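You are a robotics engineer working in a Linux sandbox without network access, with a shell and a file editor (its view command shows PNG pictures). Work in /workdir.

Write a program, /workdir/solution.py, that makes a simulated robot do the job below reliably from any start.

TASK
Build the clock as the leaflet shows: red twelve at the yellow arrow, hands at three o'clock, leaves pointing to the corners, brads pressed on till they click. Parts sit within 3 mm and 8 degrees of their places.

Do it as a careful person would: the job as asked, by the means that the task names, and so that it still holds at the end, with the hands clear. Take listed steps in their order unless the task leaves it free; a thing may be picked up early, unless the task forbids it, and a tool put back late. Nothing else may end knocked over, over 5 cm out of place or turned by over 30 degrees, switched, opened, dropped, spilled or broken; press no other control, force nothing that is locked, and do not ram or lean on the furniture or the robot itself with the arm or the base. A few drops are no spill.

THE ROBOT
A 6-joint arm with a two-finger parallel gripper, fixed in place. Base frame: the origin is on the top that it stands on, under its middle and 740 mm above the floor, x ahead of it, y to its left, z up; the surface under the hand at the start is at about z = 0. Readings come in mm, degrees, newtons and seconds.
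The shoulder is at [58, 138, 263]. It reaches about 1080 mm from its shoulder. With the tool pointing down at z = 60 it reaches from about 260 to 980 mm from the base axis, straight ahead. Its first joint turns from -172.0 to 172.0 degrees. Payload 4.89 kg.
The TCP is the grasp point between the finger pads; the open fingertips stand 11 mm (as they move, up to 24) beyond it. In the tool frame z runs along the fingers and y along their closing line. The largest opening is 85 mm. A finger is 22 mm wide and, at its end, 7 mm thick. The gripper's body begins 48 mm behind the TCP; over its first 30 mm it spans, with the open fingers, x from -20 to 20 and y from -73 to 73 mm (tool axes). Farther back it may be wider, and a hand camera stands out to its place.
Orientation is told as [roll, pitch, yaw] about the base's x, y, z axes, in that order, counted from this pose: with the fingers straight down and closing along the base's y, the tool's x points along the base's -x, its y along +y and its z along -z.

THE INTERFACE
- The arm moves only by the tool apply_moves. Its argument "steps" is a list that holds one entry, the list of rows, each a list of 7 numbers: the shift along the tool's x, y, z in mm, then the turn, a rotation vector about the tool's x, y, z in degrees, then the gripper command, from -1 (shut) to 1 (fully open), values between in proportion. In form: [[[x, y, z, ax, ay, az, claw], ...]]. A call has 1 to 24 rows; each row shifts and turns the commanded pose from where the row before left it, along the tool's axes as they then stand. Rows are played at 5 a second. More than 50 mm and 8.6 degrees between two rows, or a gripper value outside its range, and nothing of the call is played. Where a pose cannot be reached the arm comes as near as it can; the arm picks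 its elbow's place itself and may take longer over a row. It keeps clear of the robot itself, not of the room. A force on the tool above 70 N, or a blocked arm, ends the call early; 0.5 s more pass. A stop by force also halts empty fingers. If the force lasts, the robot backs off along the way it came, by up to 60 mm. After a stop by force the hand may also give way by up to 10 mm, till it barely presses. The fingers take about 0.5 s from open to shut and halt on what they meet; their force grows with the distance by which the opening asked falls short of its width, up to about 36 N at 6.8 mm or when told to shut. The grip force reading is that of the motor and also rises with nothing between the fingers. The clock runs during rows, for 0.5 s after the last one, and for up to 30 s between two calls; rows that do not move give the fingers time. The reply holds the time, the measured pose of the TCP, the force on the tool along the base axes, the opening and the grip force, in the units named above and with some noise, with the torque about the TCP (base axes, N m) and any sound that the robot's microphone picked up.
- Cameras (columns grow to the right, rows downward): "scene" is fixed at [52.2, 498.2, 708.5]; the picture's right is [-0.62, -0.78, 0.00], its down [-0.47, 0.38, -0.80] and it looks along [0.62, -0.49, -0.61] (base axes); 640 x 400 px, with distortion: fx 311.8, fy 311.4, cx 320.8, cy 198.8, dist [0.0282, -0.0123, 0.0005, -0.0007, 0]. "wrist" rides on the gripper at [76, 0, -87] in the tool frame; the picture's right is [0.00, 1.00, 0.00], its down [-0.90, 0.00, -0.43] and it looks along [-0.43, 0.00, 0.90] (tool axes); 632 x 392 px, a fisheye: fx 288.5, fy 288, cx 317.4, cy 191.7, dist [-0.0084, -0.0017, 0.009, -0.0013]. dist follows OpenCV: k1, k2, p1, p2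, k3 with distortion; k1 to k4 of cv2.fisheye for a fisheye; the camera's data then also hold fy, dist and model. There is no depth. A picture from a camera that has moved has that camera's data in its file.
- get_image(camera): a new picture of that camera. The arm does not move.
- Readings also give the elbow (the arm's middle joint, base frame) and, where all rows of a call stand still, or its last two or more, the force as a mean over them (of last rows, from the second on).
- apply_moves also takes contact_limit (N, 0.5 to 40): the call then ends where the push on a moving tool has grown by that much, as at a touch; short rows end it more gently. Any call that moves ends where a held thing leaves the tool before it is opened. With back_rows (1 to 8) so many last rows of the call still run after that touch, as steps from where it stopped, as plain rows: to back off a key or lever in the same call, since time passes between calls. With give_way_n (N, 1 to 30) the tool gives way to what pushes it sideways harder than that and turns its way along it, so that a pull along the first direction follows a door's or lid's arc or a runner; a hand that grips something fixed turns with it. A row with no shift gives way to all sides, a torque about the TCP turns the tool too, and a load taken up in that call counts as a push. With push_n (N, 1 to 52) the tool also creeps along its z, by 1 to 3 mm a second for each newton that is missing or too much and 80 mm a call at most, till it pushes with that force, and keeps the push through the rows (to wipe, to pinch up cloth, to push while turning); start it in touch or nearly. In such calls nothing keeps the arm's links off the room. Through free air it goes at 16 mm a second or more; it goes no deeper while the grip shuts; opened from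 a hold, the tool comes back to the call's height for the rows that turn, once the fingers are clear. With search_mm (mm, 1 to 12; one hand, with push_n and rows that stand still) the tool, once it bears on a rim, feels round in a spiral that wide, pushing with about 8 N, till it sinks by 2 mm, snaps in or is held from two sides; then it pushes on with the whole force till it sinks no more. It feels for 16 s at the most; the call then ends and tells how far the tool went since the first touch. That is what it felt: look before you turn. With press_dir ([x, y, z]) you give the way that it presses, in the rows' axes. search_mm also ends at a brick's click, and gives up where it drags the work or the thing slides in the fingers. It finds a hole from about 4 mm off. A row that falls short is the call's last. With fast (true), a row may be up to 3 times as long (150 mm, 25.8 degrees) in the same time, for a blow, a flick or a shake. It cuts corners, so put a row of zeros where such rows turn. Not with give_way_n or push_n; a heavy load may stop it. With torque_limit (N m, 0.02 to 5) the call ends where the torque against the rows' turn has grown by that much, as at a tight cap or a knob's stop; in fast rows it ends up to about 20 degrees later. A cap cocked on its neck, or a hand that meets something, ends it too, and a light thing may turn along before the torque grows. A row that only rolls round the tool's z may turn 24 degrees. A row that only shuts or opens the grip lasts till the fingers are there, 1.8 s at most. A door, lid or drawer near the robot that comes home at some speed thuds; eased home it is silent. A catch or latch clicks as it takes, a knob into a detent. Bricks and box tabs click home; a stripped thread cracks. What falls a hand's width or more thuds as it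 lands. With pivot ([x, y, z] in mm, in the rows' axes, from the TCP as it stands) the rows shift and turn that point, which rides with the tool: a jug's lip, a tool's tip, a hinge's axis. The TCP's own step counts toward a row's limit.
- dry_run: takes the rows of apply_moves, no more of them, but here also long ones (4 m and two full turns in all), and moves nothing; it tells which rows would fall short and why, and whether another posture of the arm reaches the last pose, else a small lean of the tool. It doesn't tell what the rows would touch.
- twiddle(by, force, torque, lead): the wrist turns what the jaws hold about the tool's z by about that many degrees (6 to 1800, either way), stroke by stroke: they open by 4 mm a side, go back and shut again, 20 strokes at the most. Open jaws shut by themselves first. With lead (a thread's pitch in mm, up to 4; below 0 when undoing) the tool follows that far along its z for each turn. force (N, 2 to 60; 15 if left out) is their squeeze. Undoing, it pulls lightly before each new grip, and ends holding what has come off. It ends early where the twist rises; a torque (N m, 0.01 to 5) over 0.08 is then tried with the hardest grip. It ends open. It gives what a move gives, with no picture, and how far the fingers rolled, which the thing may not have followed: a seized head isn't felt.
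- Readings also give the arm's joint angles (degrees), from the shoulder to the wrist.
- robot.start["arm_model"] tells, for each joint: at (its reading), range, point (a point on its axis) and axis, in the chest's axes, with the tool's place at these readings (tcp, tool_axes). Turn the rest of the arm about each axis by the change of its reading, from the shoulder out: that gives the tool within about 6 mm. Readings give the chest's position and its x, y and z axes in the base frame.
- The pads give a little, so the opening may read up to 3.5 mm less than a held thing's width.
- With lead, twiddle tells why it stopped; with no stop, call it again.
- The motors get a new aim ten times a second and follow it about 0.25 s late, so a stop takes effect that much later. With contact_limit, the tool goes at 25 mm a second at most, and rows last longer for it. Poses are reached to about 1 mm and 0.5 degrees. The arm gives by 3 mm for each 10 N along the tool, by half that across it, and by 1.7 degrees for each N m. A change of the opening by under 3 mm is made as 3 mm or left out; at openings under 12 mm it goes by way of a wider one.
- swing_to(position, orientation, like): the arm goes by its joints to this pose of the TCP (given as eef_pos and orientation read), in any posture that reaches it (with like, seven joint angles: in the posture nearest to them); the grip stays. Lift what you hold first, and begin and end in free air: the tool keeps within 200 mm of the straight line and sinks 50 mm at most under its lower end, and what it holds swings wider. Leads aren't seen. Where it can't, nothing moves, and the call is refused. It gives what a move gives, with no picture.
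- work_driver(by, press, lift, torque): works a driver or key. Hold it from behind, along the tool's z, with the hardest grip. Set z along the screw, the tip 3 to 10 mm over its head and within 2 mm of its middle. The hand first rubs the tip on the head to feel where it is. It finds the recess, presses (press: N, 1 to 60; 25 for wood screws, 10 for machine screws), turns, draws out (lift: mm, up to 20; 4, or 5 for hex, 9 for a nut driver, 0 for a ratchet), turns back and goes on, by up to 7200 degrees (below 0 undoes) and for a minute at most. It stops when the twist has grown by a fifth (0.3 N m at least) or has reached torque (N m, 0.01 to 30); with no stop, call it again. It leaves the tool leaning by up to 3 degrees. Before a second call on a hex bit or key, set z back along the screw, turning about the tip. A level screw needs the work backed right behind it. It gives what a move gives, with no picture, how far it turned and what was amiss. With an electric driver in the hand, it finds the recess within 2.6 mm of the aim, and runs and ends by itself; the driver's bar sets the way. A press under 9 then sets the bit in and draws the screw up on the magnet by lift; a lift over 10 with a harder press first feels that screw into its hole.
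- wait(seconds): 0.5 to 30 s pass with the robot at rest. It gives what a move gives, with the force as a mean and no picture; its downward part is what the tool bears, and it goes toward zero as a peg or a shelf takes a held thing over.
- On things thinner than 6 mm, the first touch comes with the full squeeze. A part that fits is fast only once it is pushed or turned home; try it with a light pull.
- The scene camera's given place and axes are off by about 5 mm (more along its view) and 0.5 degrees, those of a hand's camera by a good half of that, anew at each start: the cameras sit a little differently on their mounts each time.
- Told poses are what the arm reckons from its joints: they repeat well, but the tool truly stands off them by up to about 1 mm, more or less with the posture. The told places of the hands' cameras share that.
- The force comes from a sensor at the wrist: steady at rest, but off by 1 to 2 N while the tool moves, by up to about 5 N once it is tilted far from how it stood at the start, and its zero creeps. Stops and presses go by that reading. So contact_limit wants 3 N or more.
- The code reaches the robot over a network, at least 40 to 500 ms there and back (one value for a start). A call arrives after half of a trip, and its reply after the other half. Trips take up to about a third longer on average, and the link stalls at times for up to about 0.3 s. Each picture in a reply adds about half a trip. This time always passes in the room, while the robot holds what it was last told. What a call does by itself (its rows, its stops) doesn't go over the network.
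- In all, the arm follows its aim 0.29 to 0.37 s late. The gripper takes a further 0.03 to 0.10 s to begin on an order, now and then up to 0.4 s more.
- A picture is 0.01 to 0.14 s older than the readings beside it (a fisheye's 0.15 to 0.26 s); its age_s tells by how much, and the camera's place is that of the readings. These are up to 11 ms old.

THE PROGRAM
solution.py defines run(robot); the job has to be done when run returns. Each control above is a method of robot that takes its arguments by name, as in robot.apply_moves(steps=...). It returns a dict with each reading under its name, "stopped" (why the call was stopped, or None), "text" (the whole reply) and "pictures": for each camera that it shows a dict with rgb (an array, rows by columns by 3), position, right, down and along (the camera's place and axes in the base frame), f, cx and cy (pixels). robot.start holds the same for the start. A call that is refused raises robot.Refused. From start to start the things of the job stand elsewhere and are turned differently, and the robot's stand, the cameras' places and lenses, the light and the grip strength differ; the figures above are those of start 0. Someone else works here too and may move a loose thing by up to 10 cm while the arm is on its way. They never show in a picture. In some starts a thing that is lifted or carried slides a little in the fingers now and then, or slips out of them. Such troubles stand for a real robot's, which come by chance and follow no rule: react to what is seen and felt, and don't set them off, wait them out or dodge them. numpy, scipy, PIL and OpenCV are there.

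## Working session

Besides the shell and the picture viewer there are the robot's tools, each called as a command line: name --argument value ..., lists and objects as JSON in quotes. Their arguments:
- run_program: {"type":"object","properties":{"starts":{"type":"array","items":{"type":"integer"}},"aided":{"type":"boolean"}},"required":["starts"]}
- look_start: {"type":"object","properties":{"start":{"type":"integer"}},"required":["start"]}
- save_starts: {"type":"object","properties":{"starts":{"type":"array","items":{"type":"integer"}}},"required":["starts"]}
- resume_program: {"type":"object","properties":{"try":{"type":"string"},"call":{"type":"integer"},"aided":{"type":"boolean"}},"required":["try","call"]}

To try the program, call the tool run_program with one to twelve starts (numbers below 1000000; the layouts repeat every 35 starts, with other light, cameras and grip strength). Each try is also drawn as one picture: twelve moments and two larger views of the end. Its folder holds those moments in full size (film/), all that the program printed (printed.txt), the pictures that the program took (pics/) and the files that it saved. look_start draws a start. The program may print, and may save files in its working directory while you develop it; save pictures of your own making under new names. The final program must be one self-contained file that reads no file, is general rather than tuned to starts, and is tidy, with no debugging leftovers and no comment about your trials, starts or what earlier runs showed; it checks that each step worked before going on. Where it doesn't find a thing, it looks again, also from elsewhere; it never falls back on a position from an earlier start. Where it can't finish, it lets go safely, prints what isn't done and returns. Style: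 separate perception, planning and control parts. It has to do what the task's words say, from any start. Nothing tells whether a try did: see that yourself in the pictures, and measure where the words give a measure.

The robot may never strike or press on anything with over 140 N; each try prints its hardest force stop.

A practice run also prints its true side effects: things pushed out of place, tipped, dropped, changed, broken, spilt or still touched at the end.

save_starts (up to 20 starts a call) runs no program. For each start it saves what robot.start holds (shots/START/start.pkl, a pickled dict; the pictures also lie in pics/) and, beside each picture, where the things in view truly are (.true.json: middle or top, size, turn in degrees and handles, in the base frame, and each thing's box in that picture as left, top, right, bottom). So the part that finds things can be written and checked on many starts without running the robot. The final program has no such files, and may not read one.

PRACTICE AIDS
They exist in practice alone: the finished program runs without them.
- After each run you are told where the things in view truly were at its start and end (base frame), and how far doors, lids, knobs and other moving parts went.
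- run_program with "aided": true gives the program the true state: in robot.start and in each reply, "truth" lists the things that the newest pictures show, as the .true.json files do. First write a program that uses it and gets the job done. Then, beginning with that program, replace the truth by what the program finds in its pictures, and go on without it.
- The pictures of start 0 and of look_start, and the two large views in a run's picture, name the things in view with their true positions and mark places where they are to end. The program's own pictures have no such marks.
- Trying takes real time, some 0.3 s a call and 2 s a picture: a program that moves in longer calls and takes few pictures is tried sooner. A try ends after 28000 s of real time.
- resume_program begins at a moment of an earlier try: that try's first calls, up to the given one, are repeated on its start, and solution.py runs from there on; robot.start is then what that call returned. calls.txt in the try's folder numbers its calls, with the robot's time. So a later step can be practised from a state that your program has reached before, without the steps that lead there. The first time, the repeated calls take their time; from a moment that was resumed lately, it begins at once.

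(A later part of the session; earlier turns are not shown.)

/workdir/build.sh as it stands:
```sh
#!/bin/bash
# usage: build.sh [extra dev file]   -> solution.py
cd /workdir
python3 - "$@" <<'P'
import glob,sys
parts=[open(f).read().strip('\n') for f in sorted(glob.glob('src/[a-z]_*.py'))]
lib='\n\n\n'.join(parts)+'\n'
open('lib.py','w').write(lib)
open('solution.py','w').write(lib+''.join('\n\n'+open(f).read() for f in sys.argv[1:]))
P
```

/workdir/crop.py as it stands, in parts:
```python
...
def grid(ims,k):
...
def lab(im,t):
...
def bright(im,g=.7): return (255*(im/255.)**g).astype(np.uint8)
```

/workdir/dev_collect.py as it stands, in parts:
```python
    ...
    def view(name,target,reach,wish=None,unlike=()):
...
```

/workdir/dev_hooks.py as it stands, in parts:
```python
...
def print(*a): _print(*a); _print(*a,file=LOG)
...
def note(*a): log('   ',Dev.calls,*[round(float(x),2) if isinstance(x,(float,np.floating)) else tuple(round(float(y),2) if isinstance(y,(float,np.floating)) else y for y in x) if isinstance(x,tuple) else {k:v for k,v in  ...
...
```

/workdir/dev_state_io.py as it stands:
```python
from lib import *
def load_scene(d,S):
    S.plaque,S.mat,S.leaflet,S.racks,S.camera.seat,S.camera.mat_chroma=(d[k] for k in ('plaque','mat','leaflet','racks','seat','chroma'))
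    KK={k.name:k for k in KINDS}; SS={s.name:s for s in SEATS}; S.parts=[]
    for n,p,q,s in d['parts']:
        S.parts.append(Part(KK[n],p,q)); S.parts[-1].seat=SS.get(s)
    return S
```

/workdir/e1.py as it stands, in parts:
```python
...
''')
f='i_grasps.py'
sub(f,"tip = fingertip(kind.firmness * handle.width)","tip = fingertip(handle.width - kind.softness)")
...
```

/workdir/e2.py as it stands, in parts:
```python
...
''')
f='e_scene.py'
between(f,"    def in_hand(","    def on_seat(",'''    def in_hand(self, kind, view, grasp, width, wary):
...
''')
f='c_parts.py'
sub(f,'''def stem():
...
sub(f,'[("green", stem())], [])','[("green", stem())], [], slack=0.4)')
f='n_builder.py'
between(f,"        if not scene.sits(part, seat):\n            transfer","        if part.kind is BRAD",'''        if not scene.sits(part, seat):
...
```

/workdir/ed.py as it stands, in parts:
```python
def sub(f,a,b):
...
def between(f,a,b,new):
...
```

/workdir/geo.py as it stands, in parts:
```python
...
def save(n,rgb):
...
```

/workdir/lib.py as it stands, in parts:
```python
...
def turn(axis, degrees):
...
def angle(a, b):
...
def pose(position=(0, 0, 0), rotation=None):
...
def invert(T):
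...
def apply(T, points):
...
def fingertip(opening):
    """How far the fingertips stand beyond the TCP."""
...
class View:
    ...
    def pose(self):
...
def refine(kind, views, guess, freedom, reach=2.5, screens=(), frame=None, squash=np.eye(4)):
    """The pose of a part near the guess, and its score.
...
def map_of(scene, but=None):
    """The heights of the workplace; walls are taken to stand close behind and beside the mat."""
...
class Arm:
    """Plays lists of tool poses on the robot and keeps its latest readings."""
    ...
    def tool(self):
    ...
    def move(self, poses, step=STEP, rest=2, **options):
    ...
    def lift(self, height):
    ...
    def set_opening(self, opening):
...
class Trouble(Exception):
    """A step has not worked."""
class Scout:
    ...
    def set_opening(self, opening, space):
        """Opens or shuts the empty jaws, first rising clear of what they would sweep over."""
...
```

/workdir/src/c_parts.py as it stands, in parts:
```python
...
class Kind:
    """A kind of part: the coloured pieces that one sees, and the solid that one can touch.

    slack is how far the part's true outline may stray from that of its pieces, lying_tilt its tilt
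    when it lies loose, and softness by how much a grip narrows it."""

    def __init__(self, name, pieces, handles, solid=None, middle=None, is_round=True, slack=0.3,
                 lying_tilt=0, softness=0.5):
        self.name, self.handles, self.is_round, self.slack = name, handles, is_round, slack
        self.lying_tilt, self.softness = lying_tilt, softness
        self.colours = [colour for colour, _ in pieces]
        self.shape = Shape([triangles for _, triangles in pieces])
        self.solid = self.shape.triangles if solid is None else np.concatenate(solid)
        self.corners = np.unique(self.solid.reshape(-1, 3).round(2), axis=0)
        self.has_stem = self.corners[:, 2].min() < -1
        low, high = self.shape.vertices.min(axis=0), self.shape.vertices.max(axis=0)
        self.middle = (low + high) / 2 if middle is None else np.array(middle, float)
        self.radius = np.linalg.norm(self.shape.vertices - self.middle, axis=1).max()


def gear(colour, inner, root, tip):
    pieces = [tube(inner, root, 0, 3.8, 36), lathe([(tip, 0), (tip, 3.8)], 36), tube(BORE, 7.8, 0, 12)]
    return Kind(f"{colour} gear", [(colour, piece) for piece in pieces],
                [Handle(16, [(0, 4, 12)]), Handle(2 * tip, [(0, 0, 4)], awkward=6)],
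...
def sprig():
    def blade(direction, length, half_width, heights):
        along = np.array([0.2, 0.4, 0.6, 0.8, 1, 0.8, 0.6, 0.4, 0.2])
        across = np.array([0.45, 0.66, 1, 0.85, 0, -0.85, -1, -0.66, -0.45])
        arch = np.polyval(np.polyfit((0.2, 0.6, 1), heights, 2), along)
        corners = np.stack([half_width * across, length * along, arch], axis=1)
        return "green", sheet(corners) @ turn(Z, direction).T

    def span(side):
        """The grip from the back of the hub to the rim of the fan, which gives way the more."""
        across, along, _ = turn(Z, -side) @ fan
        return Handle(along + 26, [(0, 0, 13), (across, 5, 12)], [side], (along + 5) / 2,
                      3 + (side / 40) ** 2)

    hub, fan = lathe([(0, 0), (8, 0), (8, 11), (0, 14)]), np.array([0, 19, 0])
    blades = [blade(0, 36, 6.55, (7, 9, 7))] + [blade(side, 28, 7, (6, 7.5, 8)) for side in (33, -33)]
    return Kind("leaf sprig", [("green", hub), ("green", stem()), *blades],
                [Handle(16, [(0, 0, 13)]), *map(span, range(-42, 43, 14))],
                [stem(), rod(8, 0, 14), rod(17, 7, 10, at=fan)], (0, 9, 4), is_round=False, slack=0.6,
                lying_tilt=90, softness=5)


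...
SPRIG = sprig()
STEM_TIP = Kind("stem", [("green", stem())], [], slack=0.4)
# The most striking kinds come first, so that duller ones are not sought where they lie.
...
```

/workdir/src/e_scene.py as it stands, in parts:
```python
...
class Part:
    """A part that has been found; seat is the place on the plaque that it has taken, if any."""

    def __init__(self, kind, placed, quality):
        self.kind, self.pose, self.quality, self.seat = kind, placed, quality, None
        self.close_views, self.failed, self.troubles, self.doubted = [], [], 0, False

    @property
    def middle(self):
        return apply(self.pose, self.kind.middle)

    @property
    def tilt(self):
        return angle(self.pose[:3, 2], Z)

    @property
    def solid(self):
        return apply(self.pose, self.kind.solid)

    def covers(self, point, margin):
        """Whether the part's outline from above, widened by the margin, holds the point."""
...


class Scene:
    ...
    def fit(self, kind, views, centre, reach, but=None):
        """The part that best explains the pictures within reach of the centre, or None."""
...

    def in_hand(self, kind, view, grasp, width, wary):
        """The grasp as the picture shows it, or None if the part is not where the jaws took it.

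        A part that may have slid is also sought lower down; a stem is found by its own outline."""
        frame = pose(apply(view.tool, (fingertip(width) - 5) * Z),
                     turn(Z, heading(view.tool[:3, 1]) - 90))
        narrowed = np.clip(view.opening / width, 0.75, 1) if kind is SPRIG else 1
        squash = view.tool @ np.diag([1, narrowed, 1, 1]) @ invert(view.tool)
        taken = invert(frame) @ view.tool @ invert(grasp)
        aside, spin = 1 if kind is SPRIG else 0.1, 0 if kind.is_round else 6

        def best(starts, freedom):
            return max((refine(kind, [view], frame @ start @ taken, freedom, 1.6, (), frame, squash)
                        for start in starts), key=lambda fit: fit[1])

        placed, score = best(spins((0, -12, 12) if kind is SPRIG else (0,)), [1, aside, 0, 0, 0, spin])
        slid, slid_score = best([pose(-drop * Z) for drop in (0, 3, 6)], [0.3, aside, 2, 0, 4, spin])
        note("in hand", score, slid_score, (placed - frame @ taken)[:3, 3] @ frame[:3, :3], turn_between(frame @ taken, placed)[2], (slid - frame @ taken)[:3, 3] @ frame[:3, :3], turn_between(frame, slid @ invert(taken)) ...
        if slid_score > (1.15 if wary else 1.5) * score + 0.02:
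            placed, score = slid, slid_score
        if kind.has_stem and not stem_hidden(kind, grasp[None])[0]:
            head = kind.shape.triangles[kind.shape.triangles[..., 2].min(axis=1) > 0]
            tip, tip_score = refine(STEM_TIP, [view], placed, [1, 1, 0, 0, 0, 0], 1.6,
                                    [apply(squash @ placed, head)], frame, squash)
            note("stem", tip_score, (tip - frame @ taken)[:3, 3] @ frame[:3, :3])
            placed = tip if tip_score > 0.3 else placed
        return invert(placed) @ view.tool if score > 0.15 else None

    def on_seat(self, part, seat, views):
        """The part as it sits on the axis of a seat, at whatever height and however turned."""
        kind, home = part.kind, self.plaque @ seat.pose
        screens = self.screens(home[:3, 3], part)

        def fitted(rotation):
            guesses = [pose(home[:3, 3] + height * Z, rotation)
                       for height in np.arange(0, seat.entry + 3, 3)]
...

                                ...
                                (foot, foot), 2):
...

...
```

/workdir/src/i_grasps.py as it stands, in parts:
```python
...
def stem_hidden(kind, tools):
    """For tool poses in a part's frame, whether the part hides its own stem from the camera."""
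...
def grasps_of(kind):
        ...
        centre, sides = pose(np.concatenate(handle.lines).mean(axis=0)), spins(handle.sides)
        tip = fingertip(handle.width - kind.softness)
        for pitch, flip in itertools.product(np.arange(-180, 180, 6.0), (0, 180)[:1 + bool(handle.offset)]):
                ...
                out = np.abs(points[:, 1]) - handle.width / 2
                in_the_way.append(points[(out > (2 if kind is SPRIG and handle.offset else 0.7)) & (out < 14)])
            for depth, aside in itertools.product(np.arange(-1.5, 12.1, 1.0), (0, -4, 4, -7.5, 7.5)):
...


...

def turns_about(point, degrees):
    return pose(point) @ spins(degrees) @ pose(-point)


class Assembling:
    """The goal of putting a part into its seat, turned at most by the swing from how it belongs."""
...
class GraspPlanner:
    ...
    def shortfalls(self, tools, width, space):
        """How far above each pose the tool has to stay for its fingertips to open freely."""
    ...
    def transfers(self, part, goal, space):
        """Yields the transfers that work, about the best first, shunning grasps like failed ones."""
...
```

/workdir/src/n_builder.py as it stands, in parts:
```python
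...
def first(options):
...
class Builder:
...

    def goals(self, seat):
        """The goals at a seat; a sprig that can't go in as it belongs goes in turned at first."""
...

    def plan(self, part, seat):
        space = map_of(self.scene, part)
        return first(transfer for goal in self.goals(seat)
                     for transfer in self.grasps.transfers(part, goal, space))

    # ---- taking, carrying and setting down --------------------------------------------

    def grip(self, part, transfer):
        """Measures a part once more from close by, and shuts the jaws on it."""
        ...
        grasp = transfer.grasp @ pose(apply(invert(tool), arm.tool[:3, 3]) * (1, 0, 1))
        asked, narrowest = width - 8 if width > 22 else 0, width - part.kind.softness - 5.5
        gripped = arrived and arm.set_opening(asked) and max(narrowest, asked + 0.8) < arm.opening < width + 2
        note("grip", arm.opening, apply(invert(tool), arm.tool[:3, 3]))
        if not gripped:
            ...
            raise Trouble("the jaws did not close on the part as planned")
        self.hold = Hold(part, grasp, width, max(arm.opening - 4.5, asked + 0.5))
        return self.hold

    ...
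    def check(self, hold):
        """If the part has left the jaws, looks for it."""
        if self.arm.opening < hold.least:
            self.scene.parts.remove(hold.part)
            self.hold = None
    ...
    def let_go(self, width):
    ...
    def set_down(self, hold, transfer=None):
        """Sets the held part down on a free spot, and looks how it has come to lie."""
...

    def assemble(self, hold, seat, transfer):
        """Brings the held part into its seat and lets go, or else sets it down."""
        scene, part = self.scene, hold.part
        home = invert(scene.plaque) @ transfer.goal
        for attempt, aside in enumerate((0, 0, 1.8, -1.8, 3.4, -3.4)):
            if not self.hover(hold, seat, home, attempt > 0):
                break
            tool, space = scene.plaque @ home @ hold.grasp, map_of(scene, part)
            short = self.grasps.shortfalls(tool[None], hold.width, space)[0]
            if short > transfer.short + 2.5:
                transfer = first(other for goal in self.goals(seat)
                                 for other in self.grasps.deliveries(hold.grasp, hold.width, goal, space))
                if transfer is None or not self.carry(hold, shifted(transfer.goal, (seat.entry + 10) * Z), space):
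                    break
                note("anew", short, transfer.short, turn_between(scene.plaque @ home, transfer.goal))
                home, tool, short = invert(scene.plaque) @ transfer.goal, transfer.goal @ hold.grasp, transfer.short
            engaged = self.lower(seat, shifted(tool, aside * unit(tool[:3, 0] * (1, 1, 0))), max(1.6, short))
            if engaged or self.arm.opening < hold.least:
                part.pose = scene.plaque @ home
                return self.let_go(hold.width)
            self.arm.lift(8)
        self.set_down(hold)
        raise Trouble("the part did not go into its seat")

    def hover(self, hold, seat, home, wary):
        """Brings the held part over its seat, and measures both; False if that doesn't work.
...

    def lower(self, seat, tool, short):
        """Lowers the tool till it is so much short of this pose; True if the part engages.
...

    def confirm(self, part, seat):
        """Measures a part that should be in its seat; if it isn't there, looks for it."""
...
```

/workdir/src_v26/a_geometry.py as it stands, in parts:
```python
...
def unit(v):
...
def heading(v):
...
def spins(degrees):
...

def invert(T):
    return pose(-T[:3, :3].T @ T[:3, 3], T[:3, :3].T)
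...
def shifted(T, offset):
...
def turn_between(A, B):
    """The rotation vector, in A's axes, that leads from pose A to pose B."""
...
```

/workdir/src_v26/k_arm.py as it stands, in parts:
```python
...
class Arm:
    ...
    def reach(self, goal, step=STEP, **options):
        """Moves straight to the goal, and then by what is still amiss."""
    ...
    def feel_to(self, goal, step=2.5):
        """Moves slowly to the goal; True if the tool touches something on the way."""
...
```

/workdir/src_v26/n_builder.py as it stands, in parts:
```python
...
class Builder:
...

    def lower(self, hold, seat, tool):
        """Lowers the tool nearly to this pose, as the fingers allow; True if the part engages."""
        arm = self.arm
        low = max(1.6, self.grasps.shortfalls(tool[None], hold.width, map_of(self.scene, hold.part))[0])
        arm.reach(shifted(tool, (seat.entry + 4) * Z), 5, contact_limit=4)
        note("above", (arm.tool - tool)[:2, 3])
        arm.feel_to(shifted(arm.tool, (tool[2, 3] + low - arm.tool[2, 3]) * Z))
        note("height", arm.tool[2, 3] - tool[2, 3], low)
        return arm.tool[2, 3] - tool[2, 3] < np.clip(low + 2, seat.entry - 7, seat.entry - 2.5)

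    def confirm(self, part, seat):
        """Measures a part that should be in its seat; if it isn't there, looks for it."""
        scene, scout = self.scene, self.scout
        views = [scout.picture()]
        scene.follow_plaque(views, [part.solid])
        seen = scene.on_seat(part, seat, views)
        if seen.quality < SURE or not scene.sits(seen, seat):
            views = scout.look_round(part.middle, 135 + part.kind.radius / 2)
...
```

```bash
cd /workdir && cat > dev_x.py <<'EOF'
def run(robot):
    arm=Arm(robot); np.set_printoptions(suppress=True,precision=1)
    def show(tag):
        r=robot.get_image(camera='wrist'); T=r['truth']; T=T['things'] if isinstance(T,dict) else T
        t=min((t for t in T if t['name'].startswith('green')),key=lambda t:np.linalg.norm(t['centre']-arm.tool[:3,3]))
        print(tag,arm.opening,arm.reply['finger_force'],apply(invert(arm.tool),t['centre']).round(1),t['yaw'],t['tilt'],arm.reply['stopped'] or '')
    show('start')
    for o in (41,37.5,34,30.5):
        arm.set_opening(o); show(o)
    arm.lift(30); show('lift')
    arm.move([arm.tool@pose(rotation=turn(Y,-90*np.sign(arm.tool[2,0])*-1))]); show('turned')
    robot.wait(seconds=10); show('wait')
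    for o in (27,23.5,20):
        arm.set_opening(o); show(o)
EOF
./build.sh dev_x.py; sed -n '525,528p' runs/027_start5/calls.txt | cut -c1-150
```

```text
525 1095.3 s get_image
526 1098.1 s apply_moves
527 1100.2 s apply_moves
528 1102.2 s apply_moves
```

resume_program --try "027_start5" --call 538 --aided true

```text
start 5: the program ran to its end; ended at 1166 s after 21 calls; force stops 0; side effects: clock sprig2 is still touched; stall pile is still touched; picture: runs/028_start5/film.png
truly, at the start (base frame, mm): clock plaque middle [442.0, 53.0, 35.0], turned -135.0 degrees; cream dial ring middle [283.0, -120.0, 12.0], turned -95.0 degrees; short hour hand middle [565.0, 218.0, 13.0], turned -45.0 degrees; long minute hand middle [631.0, 285.0, 12.0], turned -45.0 degrees; gold gear middle [682.0, 95.0, 14.0], turned -135.0 degrees; teal gear middle [610.0, 147.0, 14.0], turned -55.0 degrees; orange gear middle [779.0, 153.0, 14.0], turned 36.0 degrees; wooden bobbin middle [765.0, 344.0, 7.0], turned -43.0 degrees; white gear middle [878.0, 163.0, 6.0], turned -150.0 degrees; wooden bobbin middle [725.0, 98.0, 15.0], turned 142.0 degrees; red cast flower middle [385.0, -216.0, 28.0], turned -135.0 degrees; yellow cast flower middle [264.0, -341.0, 24.0], turned 88.0 degrees; red cast flower middle [381.0, -341.0, 16.0], turned 171.0 degrees; blue cast flower middle [435.0, -166.0, 28.0], turned -135.0 degrees; green leaf sprig middle [173.0, -193.0, 26.0], turned 135.0 degrees; green leaf sprig middle [212.0, -294.0, 22.0], turned -44.0 degrees
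truly, at the end (base frame, mm): clock plaque middle [442.0, 53.0, 35.0], turned -135.0 degrees; cream dial ring middle [442.0, 52.0, 32.0], turned -137.0 degrees; short hour hand middle [433.0, 44.0, 43.0], turned 132.0 degrees; long minute hand middle [458.0, 37.0, 51.0], turned -137.0 degrees; gold gear middle [548.0, 85.0, 34.0], turned -137.0 degrees; teal gear middle [468.0, 161.0, 34.0], turned -60.0 degrees; orange gear middle [502.0, 118.0, 47.0], turned 38.0 degrees; white gear middle [529.0, 44.0, 47.0], turned -160.0 degrees; wooden bobbin middle [530.0, 44.0, 35.0], turned 158.0 degrees; red cast flower middle [392.0, -36.0, 30.0], turned -163.0 degrees; yellow cast flower middle [355.0, 2.0, 30.0], turned -62.0 degrees; red cast flower middle [353.0, 58.0, 30.0], turned 68.0 degrees; blue cast flower middle [448.0, -38.0, 30.0], turned -166.0 degrees; green leaf sprig middle [171.0, -191.0, 26.0], turned 125.0 degrees; green leaf sprig middle [215.0, -297.0, 80.0], turned 1.0 degrees; silver brad middle [442.0, 53.0, 63.0], turned -150.0 degrees
start 54.4 0.1 [ 6.7  1.6 21.6] -43.0 90 
41 41.3 0.0 [ 6.3  0.5 21.2] -43.0 90 
37.5 37.8 0.6 [ 7.5  1.3 20.8] -42.0 90 
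34 33.9 1.4 [ 8.6  0.6 20.6] -40.0 90 
30.5 31.4 3.7 [ 8.6  0.6 20.8] -40.0 90 
lift 31.4 4.2 [ 9.1  0.8 21.2] -40.0 90 
turned 31.4 4.1 [ 9.1  0.6 20.9] 1.0 146 stopped in row 10: the arm was blocked (hand on something outside); the commanded pose is now the measured one
wait 31.4 4.1 [ 9.1  0.6 20.9] 1.0 146 stopped in row 10: the arm was blocked (hand on something outside); the commanded pose is now the measured one
27 29.1 8.9 [ 8.6  0.6 21. ] 1.0 146 
23.5 27.5 16.4 [ 9.3  0.5 21.1] 1.0 146 
20 26.2 33.4 [ 9.2  0.5 21.1] 1.0 146
```

```bash
cd /workdir && ls runs/028_start5/pics | tail -24 | head -30 && cat > t.py <<'EOF'
from data import *
fs=sorted(glob.glob('runs/028_start5/pics/*_wrist.png'),key=lambda f:int(os.path.basename(f).split('_')[0]))[-11:]
ims=[lab(cv2.resize(bright(cv2.imread(f)[...,::-1])[150:290,230:410],None,fx=2.2,fy=2.2,interpolation=cv2.INTER_CUBIC),t) for f,t in zip(fs,'open 41 37.5 34 30.5 lift turned wait 27 23.5 20'.split())]
save('v/a.png',grid(ims,4))
EOF
OMP_NUM_THREADS=1 python3 t.py
```

```text
595_wrist.json
595_wrist.png
597_wrist.json
597_wrist.png
599_wrist.json
599_wrist.png
601_wrist.json
601_wrist.png
603_wrist.json
603_wrist.png
605_wrist.json
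605_wrist.png
607_wrist.json
607_wrist.png
609_wrist.json
609_wrist.png
612_wrist.json
612_wrist.png
614_wrist.json
614_wrist.png
616_wrist.json
616_wrist.png
```

View /workdir/v/a.png

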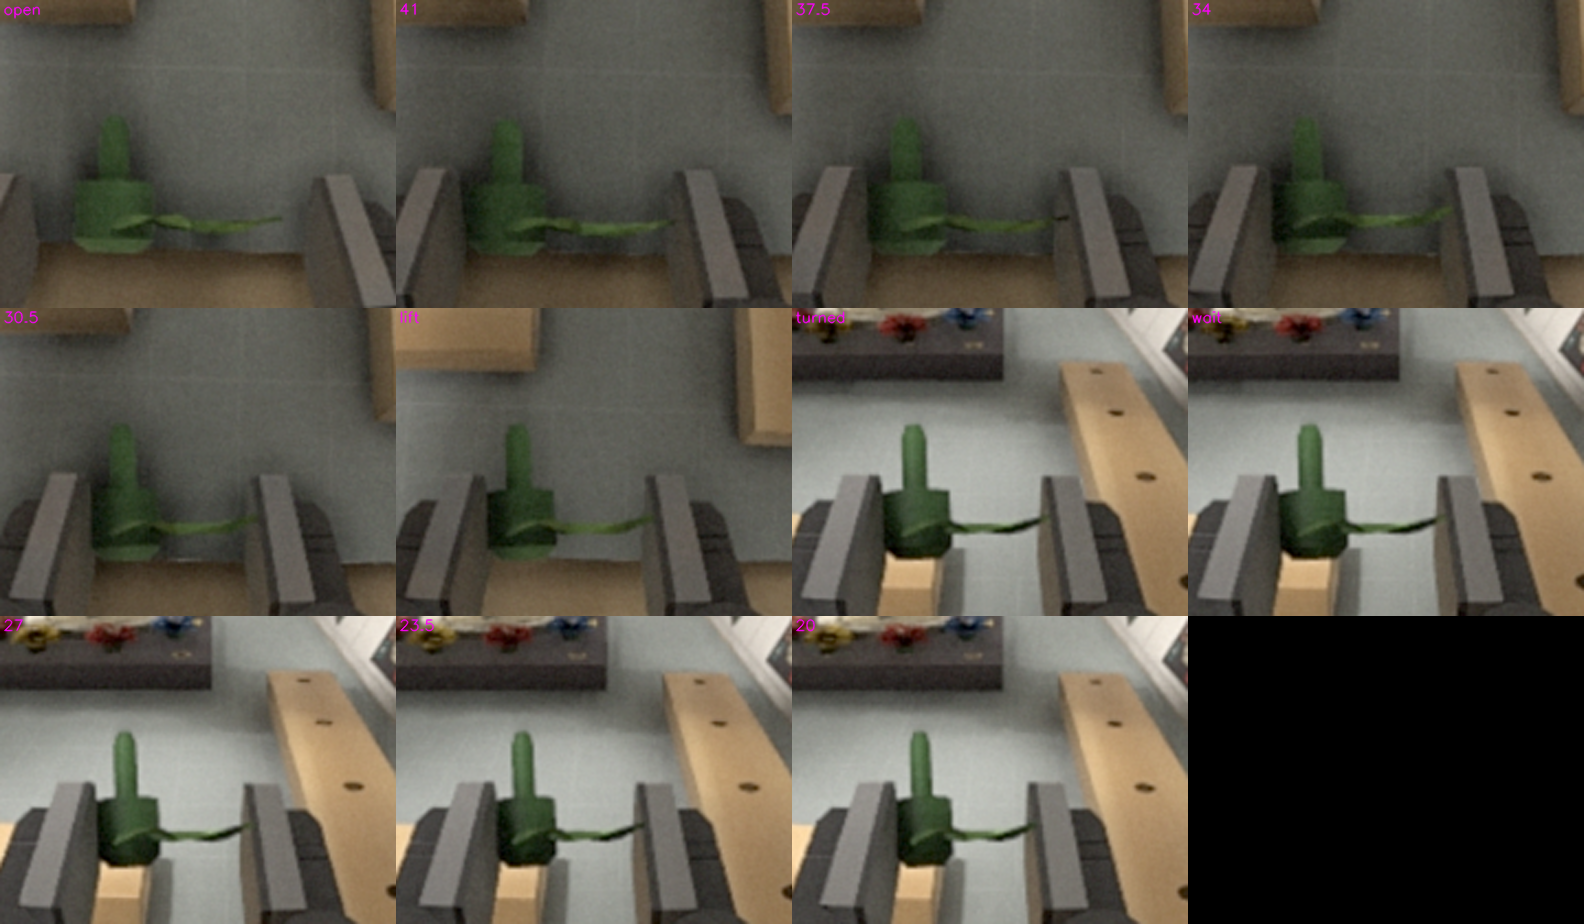

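```bash
cd /workdir
cat > e3.py <<'EOF'
from ed import *
f='c_parts.py'
sub(f,'''    slack is how far the part's true outline may stray from that of its pieces, lying_tilt its tilt
    when it lies loose, and softness by how much a grip narrows it."""''',
'''    slack is how far the part's true outline may stray from that of its pieces, and lying_tilt its
    tilt when it lies loose."""''')
sub(f,"lying_tilt=0, softness=0.5):","lying_tilt=0, is_soft=False):")
sub(f,"self.lying_tilt, self.softness = lying_tilt, softness","self.lying_tilt, self.is_soft = lying_tilt, is_soft")
sub(f,'''        self.radius = np.linalg.norm(self.shape.vertices - self.middle, axis=1).max()
''','''        self.radius = np.linalg.norm(self.shape.vertices - self.middle, axis=1).max()

    def squeezed(self, width):
        """The opening to ask for, to hold the part where it is this wide: a soft one gently."""
        return 0.68 * width if self.is_soft else (width - 8) * (width > 22)
''')
sub(f,"lying_tilt=90, softness=5)","lying_tilt=90, is_soft=True)")
sub(f,"*map(span, range(-42, 43, 14))]","*map(span, (-42, -28, -14, 14, 28, 42))]")
sub(f,'''"""The grip from the back of the hub to the rim of the fan, which gives way the more."""''','''"""The grip from the back of the hub to the rim of the fan."""''')
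sub(f,"(along + 5) / 2,","(along + 6) / 2,")
f='i_grasps.py'
sub(f,"tip = fingertip(handle.width - kind.softness)","tip = fingertip(handle.width * (0.75 if kind.is_soft else 1))")
sub(f,"(2 if kind is SPRIG and handle.offset else 0.7)","(2 if kind.is_soft and handle.offset else 0.7)")
sub(f,'''def turns_about(point, degrees):
    return pose(point) @ spins(degrees) @ pose(-point)


''','')
f='a_geometry.py'
sub(f,'''def invert(T):''','''def turns_about(point, degrees):
    return pose(point) @ spins(degrees) @ pose(-point)


def invert(T):''')
f='e_scene.py'
between(f,"    def in_hand(","    def on_seat(",'''    def in_hand(self, kind, view, grasp, width, wary):
        """The grasp as the picture shows it, or None if the part is not where the jaws took it.

        A sprig rolls and narrows in the jaws, any part may have slid down in them, and a stem
        that shows is found by its own outline."""
        tool, taken = view.tool, view.tool @ invert(grasp)
        frame = pose(apply(tool, (fingertip(width) - 5) * Z), turn(Z, heading(tool[:3, 1]) - 90))
        aside, spin = 1 if kind.is_soft else 0.1, 0 if kind.is_round else 6

        def squash(placed):
            extent = min(width, np.ptp(apply(placed, kind.shape.vertices) @ tool[:3, 1]))
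            narrowed = min(1, view.opening / extent) if kind.is_soft else 1
            return tool @ np.diag([1, narrowed, 1, 1]) @ invert(tool)

        def best(guesses, freedom):
            return max((refine(kind, [view], guess, freedom, 1.6, (), frame, squash(guess))
                        for guess in guesses), key=lambda fit: fit[1])

        rolls = np.sign(grasp[0, 1] * grasp[1, 1]) * np.arange(0, 28 if kind.is_soft else 1, 9)
        placed, score = best(taken @ turns_about(3.5 * Y, rolls), [1, aside, 0, 0, 0, spin])
        turned = pose(taken[:3, 3], placed[:3, :3])
        slid, slid_score = best([shifted(turned, -drop * Z) for drop in (0, 3, 6)],
                                [0.3, aside, 2, 0, 4, spin])
        note("in hand", score, slid_score, (placed - taken)[:3, 3] @ frame[:3, :3], turn_between(taken, placed)[2], (slid - taken)[:3, 3] @ frame[:3, :3], turn_between(taken, slid) @ (frame[:3, :3].T @ taken[:3, :3]).T)
        if slid_score > (1.15 if wary else 1.5) * score + 0.02:
            placed, score = slid, slid_score
        if kind.has_stem and not stem_hidden(kind, grasp[None])[0]:
            head = kind.shape.triangles[kind.shape.triangles[..., 2].min(axis=1) > 0]
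            tip, tip_score = refine(BARE_STEM, [view], placed, [1, 1, 0, 0, 0, 0], 1.6,
                                    [apply(squash(placed) @ placed, head)], frame, squash(placed))
            note("stem", tip_score, (tip - taken)[:3, 3] @ frame[:3, :3])
            placed = tip if tip_score > 0.3 else placed
        return invert(placed) @ tool if score > 0.15 else None

''')
sub('c_parts.py','STEM_TIP =','BARE_STEM =')
f='k_arm.py'
sub(f,'''    @property
    def stopped(self):''','''    def holds(self, width):
        """Whether the jaws press on something that is at least this wide."""
        return self.opening > width and self.reply["finger_force"] > 1.5

    @property
    def stopped(self):''')
f='n_builder.py'
between(f,"        asked, narrowest =","        note(\"grip\"",'''        asked = part.kind.squeezed(width)
        narrowest = asked - 1 if part.kind.is_soft else width - 6
        gripped = arrived and arm.set_opening(asked) and arm.holds(narrowest) and arm.opening < width + 2
''')
sub(f,'note("grip", arm.opening,','note("grip", arm.opening, arm.reply["finger_force"],')
sub(f,"max(arm.opening - 4.5, asked + 0.5))","arm.opening - 4.5)")
sub(f,"if self.arm.opening < hold.least:\n            self.scene","if not self.arm.holds(hold.least):\n            self.scene")
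between(f,"    def goals(self","    # ---- taking",'''    def plan(self, part, seat):
        """The move into the seat; a sprig that can't go in as it belongs goes in turned at first."""
        space = map_of(self.scene, part)
        goals = (Assembling(seat, self.scene.plaque, swing)
                 for swing in ((0, 45, 75) if part.kind is SPRIG else (0,)))
        return first(transfer for goal in goals for transfer in self.grasps.transfers(part, goal, space))

''')
between(f,"    def assemble(","    def hover(",'''    def assemble(self, hold, seat, transfer):
        """Brings the held part into its seat and lets go, or else sets it down.

        A sprig goes in as it has come to lie in the jaws, since the fingers have little room."""
        scene, part = self.scene, hold.part
        home = invert(scene.plaque) @ transfer.goal
        planned = home @ hold.grasp
        for attempt, aside in enumerate((0, 0, 1.8, -1.8, 3.4, -3.4)):
            if not self.hover(hold, seat, home, attempt > 0):
                break
            if part.kind is SPRIG:
                home = pose(home[:3, 3], turn(Z, heading((planned @ invert(hold.grasp))[:3, 0])))
            tool = scene.plaque @ home @ hold.grasp
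            engaged = self.lower(hold, seat, shifted(tool, aside * unit(tool[:3, 0] * (1, 1, 0))))
            if engaged or not self.arm.holds(hold.least):
                part.pose = scene.plaque @ home
                return self.let_go(hold.width)
            self.arm.lift(8)
        self.set_down(hold)
        raise Trouble("the part did not go into its seat")

''')
between(f,"    def lower(","    def confirm(",'''    def lower(self, hold, seat, tool):
        """Lowers the tool nearly to this pose, as the fingers allow; True if the part engages.

        A part that has entered but rubs is pushed on a little."""
        arm = self.arm
        low = max(1.6, self.grasps.shortfalls(tool[None], hold.width, map_of(self.scene, hold.part))[0])
        arm.reach(shifted(tool, (seat.entry + 4) * Z), 5, contact_limit=4)
        note("above", (arm.tool - tool)[:2, 3])
        for _ in range(3):
            arm.feel_to(shifted(arm.tool, (tool[2, 3] + low - arm.tool[2, 3]) * Z))
            height = arm.tool[2, 3] - tool[2, 3]
            note("height", height, low, arm.reply["force"])
            if not max(low + 2, seat.entry / 2) < height < seat.entry - 2.3:
                break
        return height < np.clip(low + 2, seat.entry - 7, seat.entry - 2.5)

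''')
EOF
python3 e3.py && python3 mk.py dev_run.py 026_start5 484 && grep -n "softness\|hold.least" src/*.py
```

```text
src/n_builder.py:131:        if not self.arm.holds(hold.least):
src/n_builder.py:221:            if engaged or not self.arm.holds(hold.least):
```

resume_program --try "026_start5" --call 484 --aided true

```text
start 5: the program ran to its end; ended at 1318 s after 145 calls; force stops 0; side effects: none; picture: runs/029_start5/film.png
truly, at the start (base frame, mm): clock plaque middle [442.0, 53.0, 35.0], turned -135.0 degrees; cream dial ring middle [283.0, -120.0, 12.0], turned -95.0 degrees; short hour hand middle [565.0, 218.0, 13.0], turned -45.0 degrees; long minute hand middle [631.0, 285.0, 12.0], turned -45.0 degrees; gold gear middle [682.0, 95.0, 14.0], turned -135.0 degrees; teal gear middle [610.0, 147.0, 14.0], turned -55.0 degrees; orange gear middle [779.0, 153.0, 14.0], turned 36.0 degrees; wooden bobbin middle [765.0, 344.0, 7.0], turned -43.0 degrees; white gear middle [878.0, 163.0, 6.0], turned -150.0 degrees; wooden bobbin middle [725.0, 98.0, 15.0], turned 142.0 degrees; red cast flower middle [385.0, -216.0, 28.0], turned -135.0 degrees; yellow cast flower middle [264.0, -341.0, 24.0], turned 88.0 degrees; red cast flower middle [381.0, -341.0, 16.0], turned 171.0 degrees; blue cast flower middle [435.0, -166.0, 28.0], turned -135.0 degrees; green leaf sprig middle [173.0, -193.0, 26.0], turned 135.0 degrees; green leaf sprig middle [212.0, -294.0, 22.0], turned -44.0 degrees
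truly, at the end (base frame, mm): clock plaque middle [443.0, 53.0, 35.0], turned -135.0 degrees; cream dial ring middle [443.0, 52.0, 32.0], turned -137.0 degrees; short hour hand middle [433.0, 44.0, 43.0], turned 133.0 degrees; long minute hand middle [459.0, 37.0, 51.0], turned -137.0 degrees; gold gear middle [548.0, 86.0, 34.0], turned -136.0 degrees; teal gear middle [468.0, 161.0, 34.0], turned -60.0 degrees; orange gear middle [502.0, 118.0, 47.0], turned 38.0 degrees; wooden bobbin middle [502.0, 118.0, 35.0], turned -36.0 degrees; white gear middle [530.0, 44.0, 47.0], turned -160.0 degrees; wooden bobbin middle [530.0, 44.0, 35.0], turned 158.0 degrees; red cast flower middle [393.0, -36.0, 30.0], turned -163.0 degrees; yellow cast flower middle [355.0, 2.0, 30.0], turned -62.0 degrees; red cast flower middle [353.0, 58.0, 30.0], turned 68.0 degrees; blue cast flower middle [449.0, -38.0, 30.0], turned -165.0 degrees; green leaf sprig middle [420.0, -91.0, 28.0], turned -178.0 degrees; green leaf sprig middle [300.0, 29.0, 28.0], turned 93.0 degrees
lower leaves: the jaws did not close on the part as planned
BUILT
```

```bash
cd /workdir && grep -vE "plaque|measure " runs/029_start5/log.txt | sed -E 's/ +/ /g' | cut -c1-170
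```

```text
== #485 upper leaves t=991 cpu=1
 491 take leaf sprig [ 184.45 -183.31 25.74] 0.0 w 42.78 5.5 tilt 18.0 18.01 tip [-1.97 11.85 5.04] short 0.0
 494 measured [-0.59 -0.19 0.26] [ 0.4 -0. 1.22] T:[-0.7 -0.1 -0.2] yaw+3.1 tilt 0/0
 498 grip 30.7 4.8 [ 0.38 0.36 -0.12]
 503 before T:[-2.8 0.1 1.1] yaw-6.5 tilt 1/0
 503 in hand 0.51 0.5 [0.89 1.76 0.01] -10.3 [-0.3 1.77 0.87] [ -0.22 1.44 -10.41]
 503 stem 0.19 [0.4 1.4 0.01]
 503 after T:[ 0. -0.3 0.1] yaw+3.8 tilt 1/0
 505 above [-0.18 0.19]
 506 height 10.83 1.6 [-0.4, 0.4, 0.6]
 507 height 1.43 1.6 [-0.7, 1.4, 0.8]
 510 on seat 1.3 [ 0.11 -0.03 -0.44] [ 0.07 0.05 -9.08]
 515 on seat 1.4 [ 0.44 0.32 -0. ] [ 0.07 0.05 -7.56]
 515 seated T:[-1.5 0.2 -0.4] yaw+1.9 tilt 0/0 T:[-2.9 0.7 -0.4] yaw-5.7 tilt 0/0
 515 take leaf sprig [419.9 -75.35 28.16] 0.0 w 16.0 5.5 tilt 0.0 0.09 tip [-0. -7.5 3.02] short 0.0
 518 measured [ 0.21 -0.07 0.15] [0. 0. 0.06] T:[-1.7 0.2 -0.5] yaw+1.9 tilt 0/0
 520 grip 13.1 7.5 [0.51 0.43 0.07]
 521 turned sprig -7.62 0.0 [0.0, 0.4, -0.1]
 524 on seat 1.38 [ 1. -0.06 0.99] [ 0.07 0.05 -4.81]
 529 on seat 1.38 [ 0.86 -0.72 0.3 ] [ 0.07 0.05 -5.71]
 529 seated T:[-1. 0.1 -0.4] yaw+1.6 tilt 0/0 T:[-1.5 -0.5 -0.1] yaw-4.1 tilt 0/0
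 529 take leaf sprig [420.82 -76.15 28.24] 0.0 w 16.0 5.5 tilt 0.0 0.09 tip [-0. -7.5 2.02] short 0.0
 532 measured [ 0.2 0.2 -0.16] [-0. 0. -0.27] T:[-1.3 -0.1 -0.3] yaw+1.4 tilt 0/0
 534 grip 13.1 7.2 [0.26 0.25 0.14]
 535 turned sprig -5.44 0.0 [-0.6, 0.9, -0.6]
 538 on seat 1.38 [ 0.98 -0.15 0.69] [0.07 0.05 2.09]
 538 seated T:[-1.7 -1.4 -1. ] yaw+1.7 tilt 0/0 T:[-0.2 -1.6 -0.3] yaw+3.8 tilt 0/0
== #539 lower leaves t=1104 cpu=9
 544 take leaf sprig [ 203.59 -285.43 16.08] 89.63 w 42.78 5.5 tilt 2.02 0.0 tip [7.24 9.05 7.2 ] short 0.0
 547 measured [ 0.17 -0.19 -0.21] [ 0.73 -0.17 0.15] T:[-0.1 0.3 -0.8] yaw+2.3 tilt 90/89
 549 grip 30.7 4.3 [ 0.36 -0.47 -0.54]
 553 set down [582.82 244.91 16.95] 89.6
 560 take leaf sprig [582.14 249.37 16.24] 90.02 w 42.78 5.5 tilt 48.03 42.04 tip [ 3.93 10.81 5.52] short 2.7
 563 measured [-0.01 -0. 0.02] [ 0.17 -0.38 0.16] T:[-1.6 -1.2 -0.9] yaw+2.3 tilt 90/90
 567 grip 29.1 0.0 [ 0.59 -0.13 0.03]
lower leaves: the jaws did not close on the part as planned
 574 take leaf sprig [576.85 252.91 15.41] 89.98 w 42.78 5.5 tilt 60.02 30.04 tip [ 1.41 12.15 1.51] short 4.85
 577 measured [-0.19 -0.1 0.29] [ 0.4 -0.15 0.78] T:[-0.9 -1.6 -0.8] yaw+1.7 tilt 90/90
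 579 grip 30.7 4.3 [-0.28 0.24 -0.38]
 584 before T:[ 4.3 -0.4 0.5] yaw+14.7 tilt 3/0
 584 in hand 0.47 0.51 [-4.73 0.48 -0. ] 15.56 [-0.56 0.05 -1.88] [-0.38 -2.68 11.85]
 584 stem 0.59 [-4.75 0.23 -0. ]
 584 after T:[-2.5 1.6 4.4] yaw-0.9 tilt 3/0
 585 above [-0.18 0.09]
 586 height 14.92 4.35 [0.6, 1.6, -0.5]
 589 before T:[-2.3 1.3 3.8] yaw-0.3 tilt 4/0
 589 in hand 0.43 0.43 [2.08 0.75 0. ] 2.38 [-0.23 0.88 0.99] [-0.08 -2.6 -1.53]
 589 stem 0.6 [2.42 0.09 0. ]
 589 after T:[-0.6 1.7 2.8] yaw-2.6 tilt 4/0
 591 above [-0.3 0.06]
 592 height 4.72 4.35 [0.8, 1.5, -0.5]
 595 on seat 1.3 [ 0.24 -0.05 0.46] [-0. 0.09 59.08]
 601 on seat 1.4 [0.04 0.24 0.14] [-0. 0.09 58.71]
 601 seated T:[-0.8 0.5 -0.7] yaw+2.3 tilt 0/0 T:[ 6.4 -11. -0.6] yaw+61.0 tilt 0/0
 601 take leaf sprig [314.63 28.7 28.51] 0.0 w 16.0 5.5 tilt 12.0 12.04 tip [-0. -7.03 3.49] short 0.0
 605 measured [-0.25 0.26 -0.21] [ 0.15 -0. -0.69] T:[-0.8 0.4 -0.5] yaw+1.6 tilt 0/0
 608 grip 13.1 7.7 [-0.4 0.28 0.22]
 609 turned sprig 59.41 0.0 [-0.2, 0.2, 0.0]
 612 on seat 1.46 [0.73 0.02 1.1 ] [-0.04 0.07 -0.6 ]
 612 seated T:[-0.2 -0.1 -1.8] yaw+1.2 tilt 0/0 T:[ 0.5 0.1 -0.7] yaw+0.6 tilt 0/0
== #613 audit t=1282 cpu=23
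 618 on seat 1.28 [-0.02 -0.69 -0.09] [ 0.57 0.05 -0.98]
 618 audit dial ring T:[-0.2 -0.8 0.2] yaw-1.1 tilt 0/0
 618 on seat 0.78 [ 0.15 0.13 -1.48] [ 0.08 -0.02 -1.31]
 618 audit minute hand T:[-0.4 0.1 1.3] yaw-0.7 tilt 3/0
 618 on seat 0.9 [ 0.35 0.22 -0.03] [ 0.02 0.08 -3.13]
 618 audit hour hand T:[-0.6 -0.6 0.8] yaw+1.1 tilt 0/0
 622 on seat 1.32 [0.51 0.04 0.34] [ 0.04 -0.09 105.01]
 622 audit blue flower T:[-0.5 -1. -0.3] yaw+0.0 tilt 0/0
 622 on seat 1.27 [0.49 0.41 0.78] [ 0.04 -0.09 105.12]
 622 audit upper red flower T:[-0.9 -1. -0.8] yaw+0.0 tilt 0/0
 622 on seat 1.38 [1.31 0.13 0.59] [0.07 0.05 1.98]
 622 audit upper leaves T:[-1.5 -1. -0.5] yaw+1.7 tilt 0/0
 626 on seat 1.23 [0.73 0.33 0.63] [ 0.01 -0.12 149.99]
 626 audit lower red flower T:[-0.4 -0.3 -0.4] yaw+0.0 tilt 0/0
 626 on seat 1.3 [0.37 0.05 0.67] [ 0.09 -0.01 -14.95]
 626 audit yellow flower T:[-0.1 -0.4 -0.4] yaw+0.0 tilt 0/0
 626 on seat 1.43 [0.49 0.49 0.23] [-0.04 0.07 -0.4 ]
 626 audit lower leaves T:[-0.4 0.2 0. ] yaw+1.1 tilt 0/0
BUILT
== #627 end t=1314 cpu=28
```

```bash
cd /workdir && cat > e4.py <<'EOF'
from ed import *
f='e_scene.py'
sub(f,'''        aside, spin = 1 if kind.is_soft else 0.1, 0 if kind.is_round else 6
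''','''        aside, spin = 1 if kind.is_soft else 0.1, 0 if kind.is_round else 6
        ahead, up = (1, 0) if angle(frame[:3, 3] - view.eye, -Z) < 60 else (0, 1.5)
''')
sub(f,"[1, aside, 0, 0, 0, spin])","[ahead, aside, up, 0, 0, spin])")
sub(f,"[0.3, aside, 2, 0, 4, spin])","[0.3 * ahead, aside, 2, 0, 4, spin])")
sub(f,"placed, [1, 1, 0, 0, 0, 0], 1.6,","placed, [ahead, 1, up, 0, 0, 0], 1.6,")
f='c_parts.py'
sub(f,"[blade(0, 36, 6.55, (7, 9, 7))] + [blade(side, 28, 7, (6, 7.5, 8)) for side in (33, -33)]","[blade(-1.5, 36, 6.55, (7, 9, 7)), blade(31.5, 28, 7, (6, 7.5, 8)),\n              blade(-34.5, 28, 7, (6, 7.5, 8))]")
EOF
python3 e4.py && python3 mk.py dev_run.py 026_start0 373
```

```text
(no output)
```

resume_program --try "026_start0" --call 373 --aided true

```text
start 0: the program ran to its end; ended at 1692 s after 457 calls; force stops 0; side effects: none; picture: runs/030_start0/film.png
truly, at the start (base frame, mm): clock plaque middle [477.0, 88.0, 35.0], turned -135.0 degrees; cream dial ring middle [318.0, -85.0, 12.0], turned -95.0 degrees; short hour hand middle [600.0, 253.0, 13.0], turned -45.0 degrees; long minute hand middle [667.0, 320.0, 12.0], turned -45.0 degrees; gold gear middle [718.0, 131.0, 14.0], turned -135.0 degrees; teal gear middle [654.0, 194.0, 14.0], turned -135.0 degrees; orange gear middle [935.0, 229.0, 10.0], turned -53.0 degrees; wooden bobbin middle [822.0, 325.0, 15.0], turned -94.0 degrees; white gear middle [788.0, 125.0, 14.0], turned -36.0 degrees; wooden bobbin middle [779.0, 258.0, 15.0], turned -85.0 degrees; red cast flower middle [421.0, -180.0, 28.0], turned -135.0 degrees; yellow cast flower middle [326.0, -356.0, 16.0], turned -49.0 degrees; red cast flower middle [458.0, -240.0, 16.0], turned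 -134.0 degrees; blue cast flower middle [497.0, -111.0, 18.0], turned -89.0 degrees; green leaf sprig middle [236.0, 85.0, 12.0], turned -71.0 degrees; green leaf sprig middle [422.0, -306.0, 14.0], turned 5.0 degrees
truly, at the end (base frame, mm): clock plaque middle [475.0, 90.0, 35.0], turned -136.0 degrees; cream dial ring middle [475.0, 89.0, 32.0], turned -140.0 degrees; short hour hand middle [466.0, 81.0, 43.0], turned 135.0 degrees; long minute hand middle [492.0, 74.0, 51.0], turned -135.0 degrees; gold gear middle [581.0, 120.0, 34.0], turned -141.0 degrees; teal gear middle [503.0, 198.0, 34.0], turned -122.0 degrees; orange gear middle [536.0, 153.0, 47.0], turned -10.0 degrees; wooden bobbin middle [562.0, 79.0, 35.0], turned -100.0 degrees; white gear middle [563.0, 78.0, 47.0], turned -85.0 degrees; wooden bobbin middle [537.0, 153.0, 35.0], turned -103.0 degrees; red cast flower middle [425.0, 3.0, 30.0], turned -127.0 degrees; yellow cast flower middle [387.0, 41.0, 30.0], turned -32.0 degrees; red cast flower middle [386.0, 97.0, 30.0], turned -166.0 degrees; blue cast flower middle [479.0, 0.0, 30.0], turned -45.0 degrees; green leaf sprig middle [333.0, 70.0, 28.0], turned 86.0 degrees; green leaf sprig middle [447.0, -53.0, 28.0], turned 174.0 degrees
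lower leaves: the jaws did not close on the part as planned
lower leaves: the part did not go into its seat
lower leaves: the part has slipped out of the fingers
audit ['dial ring', 'lower leaves']
audit ['dial ring']
audit ['dial ring']
audit ['dial ring', 'lower leaves']
audit ['dial ring']
FAILED the dial ring does not sit as it should
```

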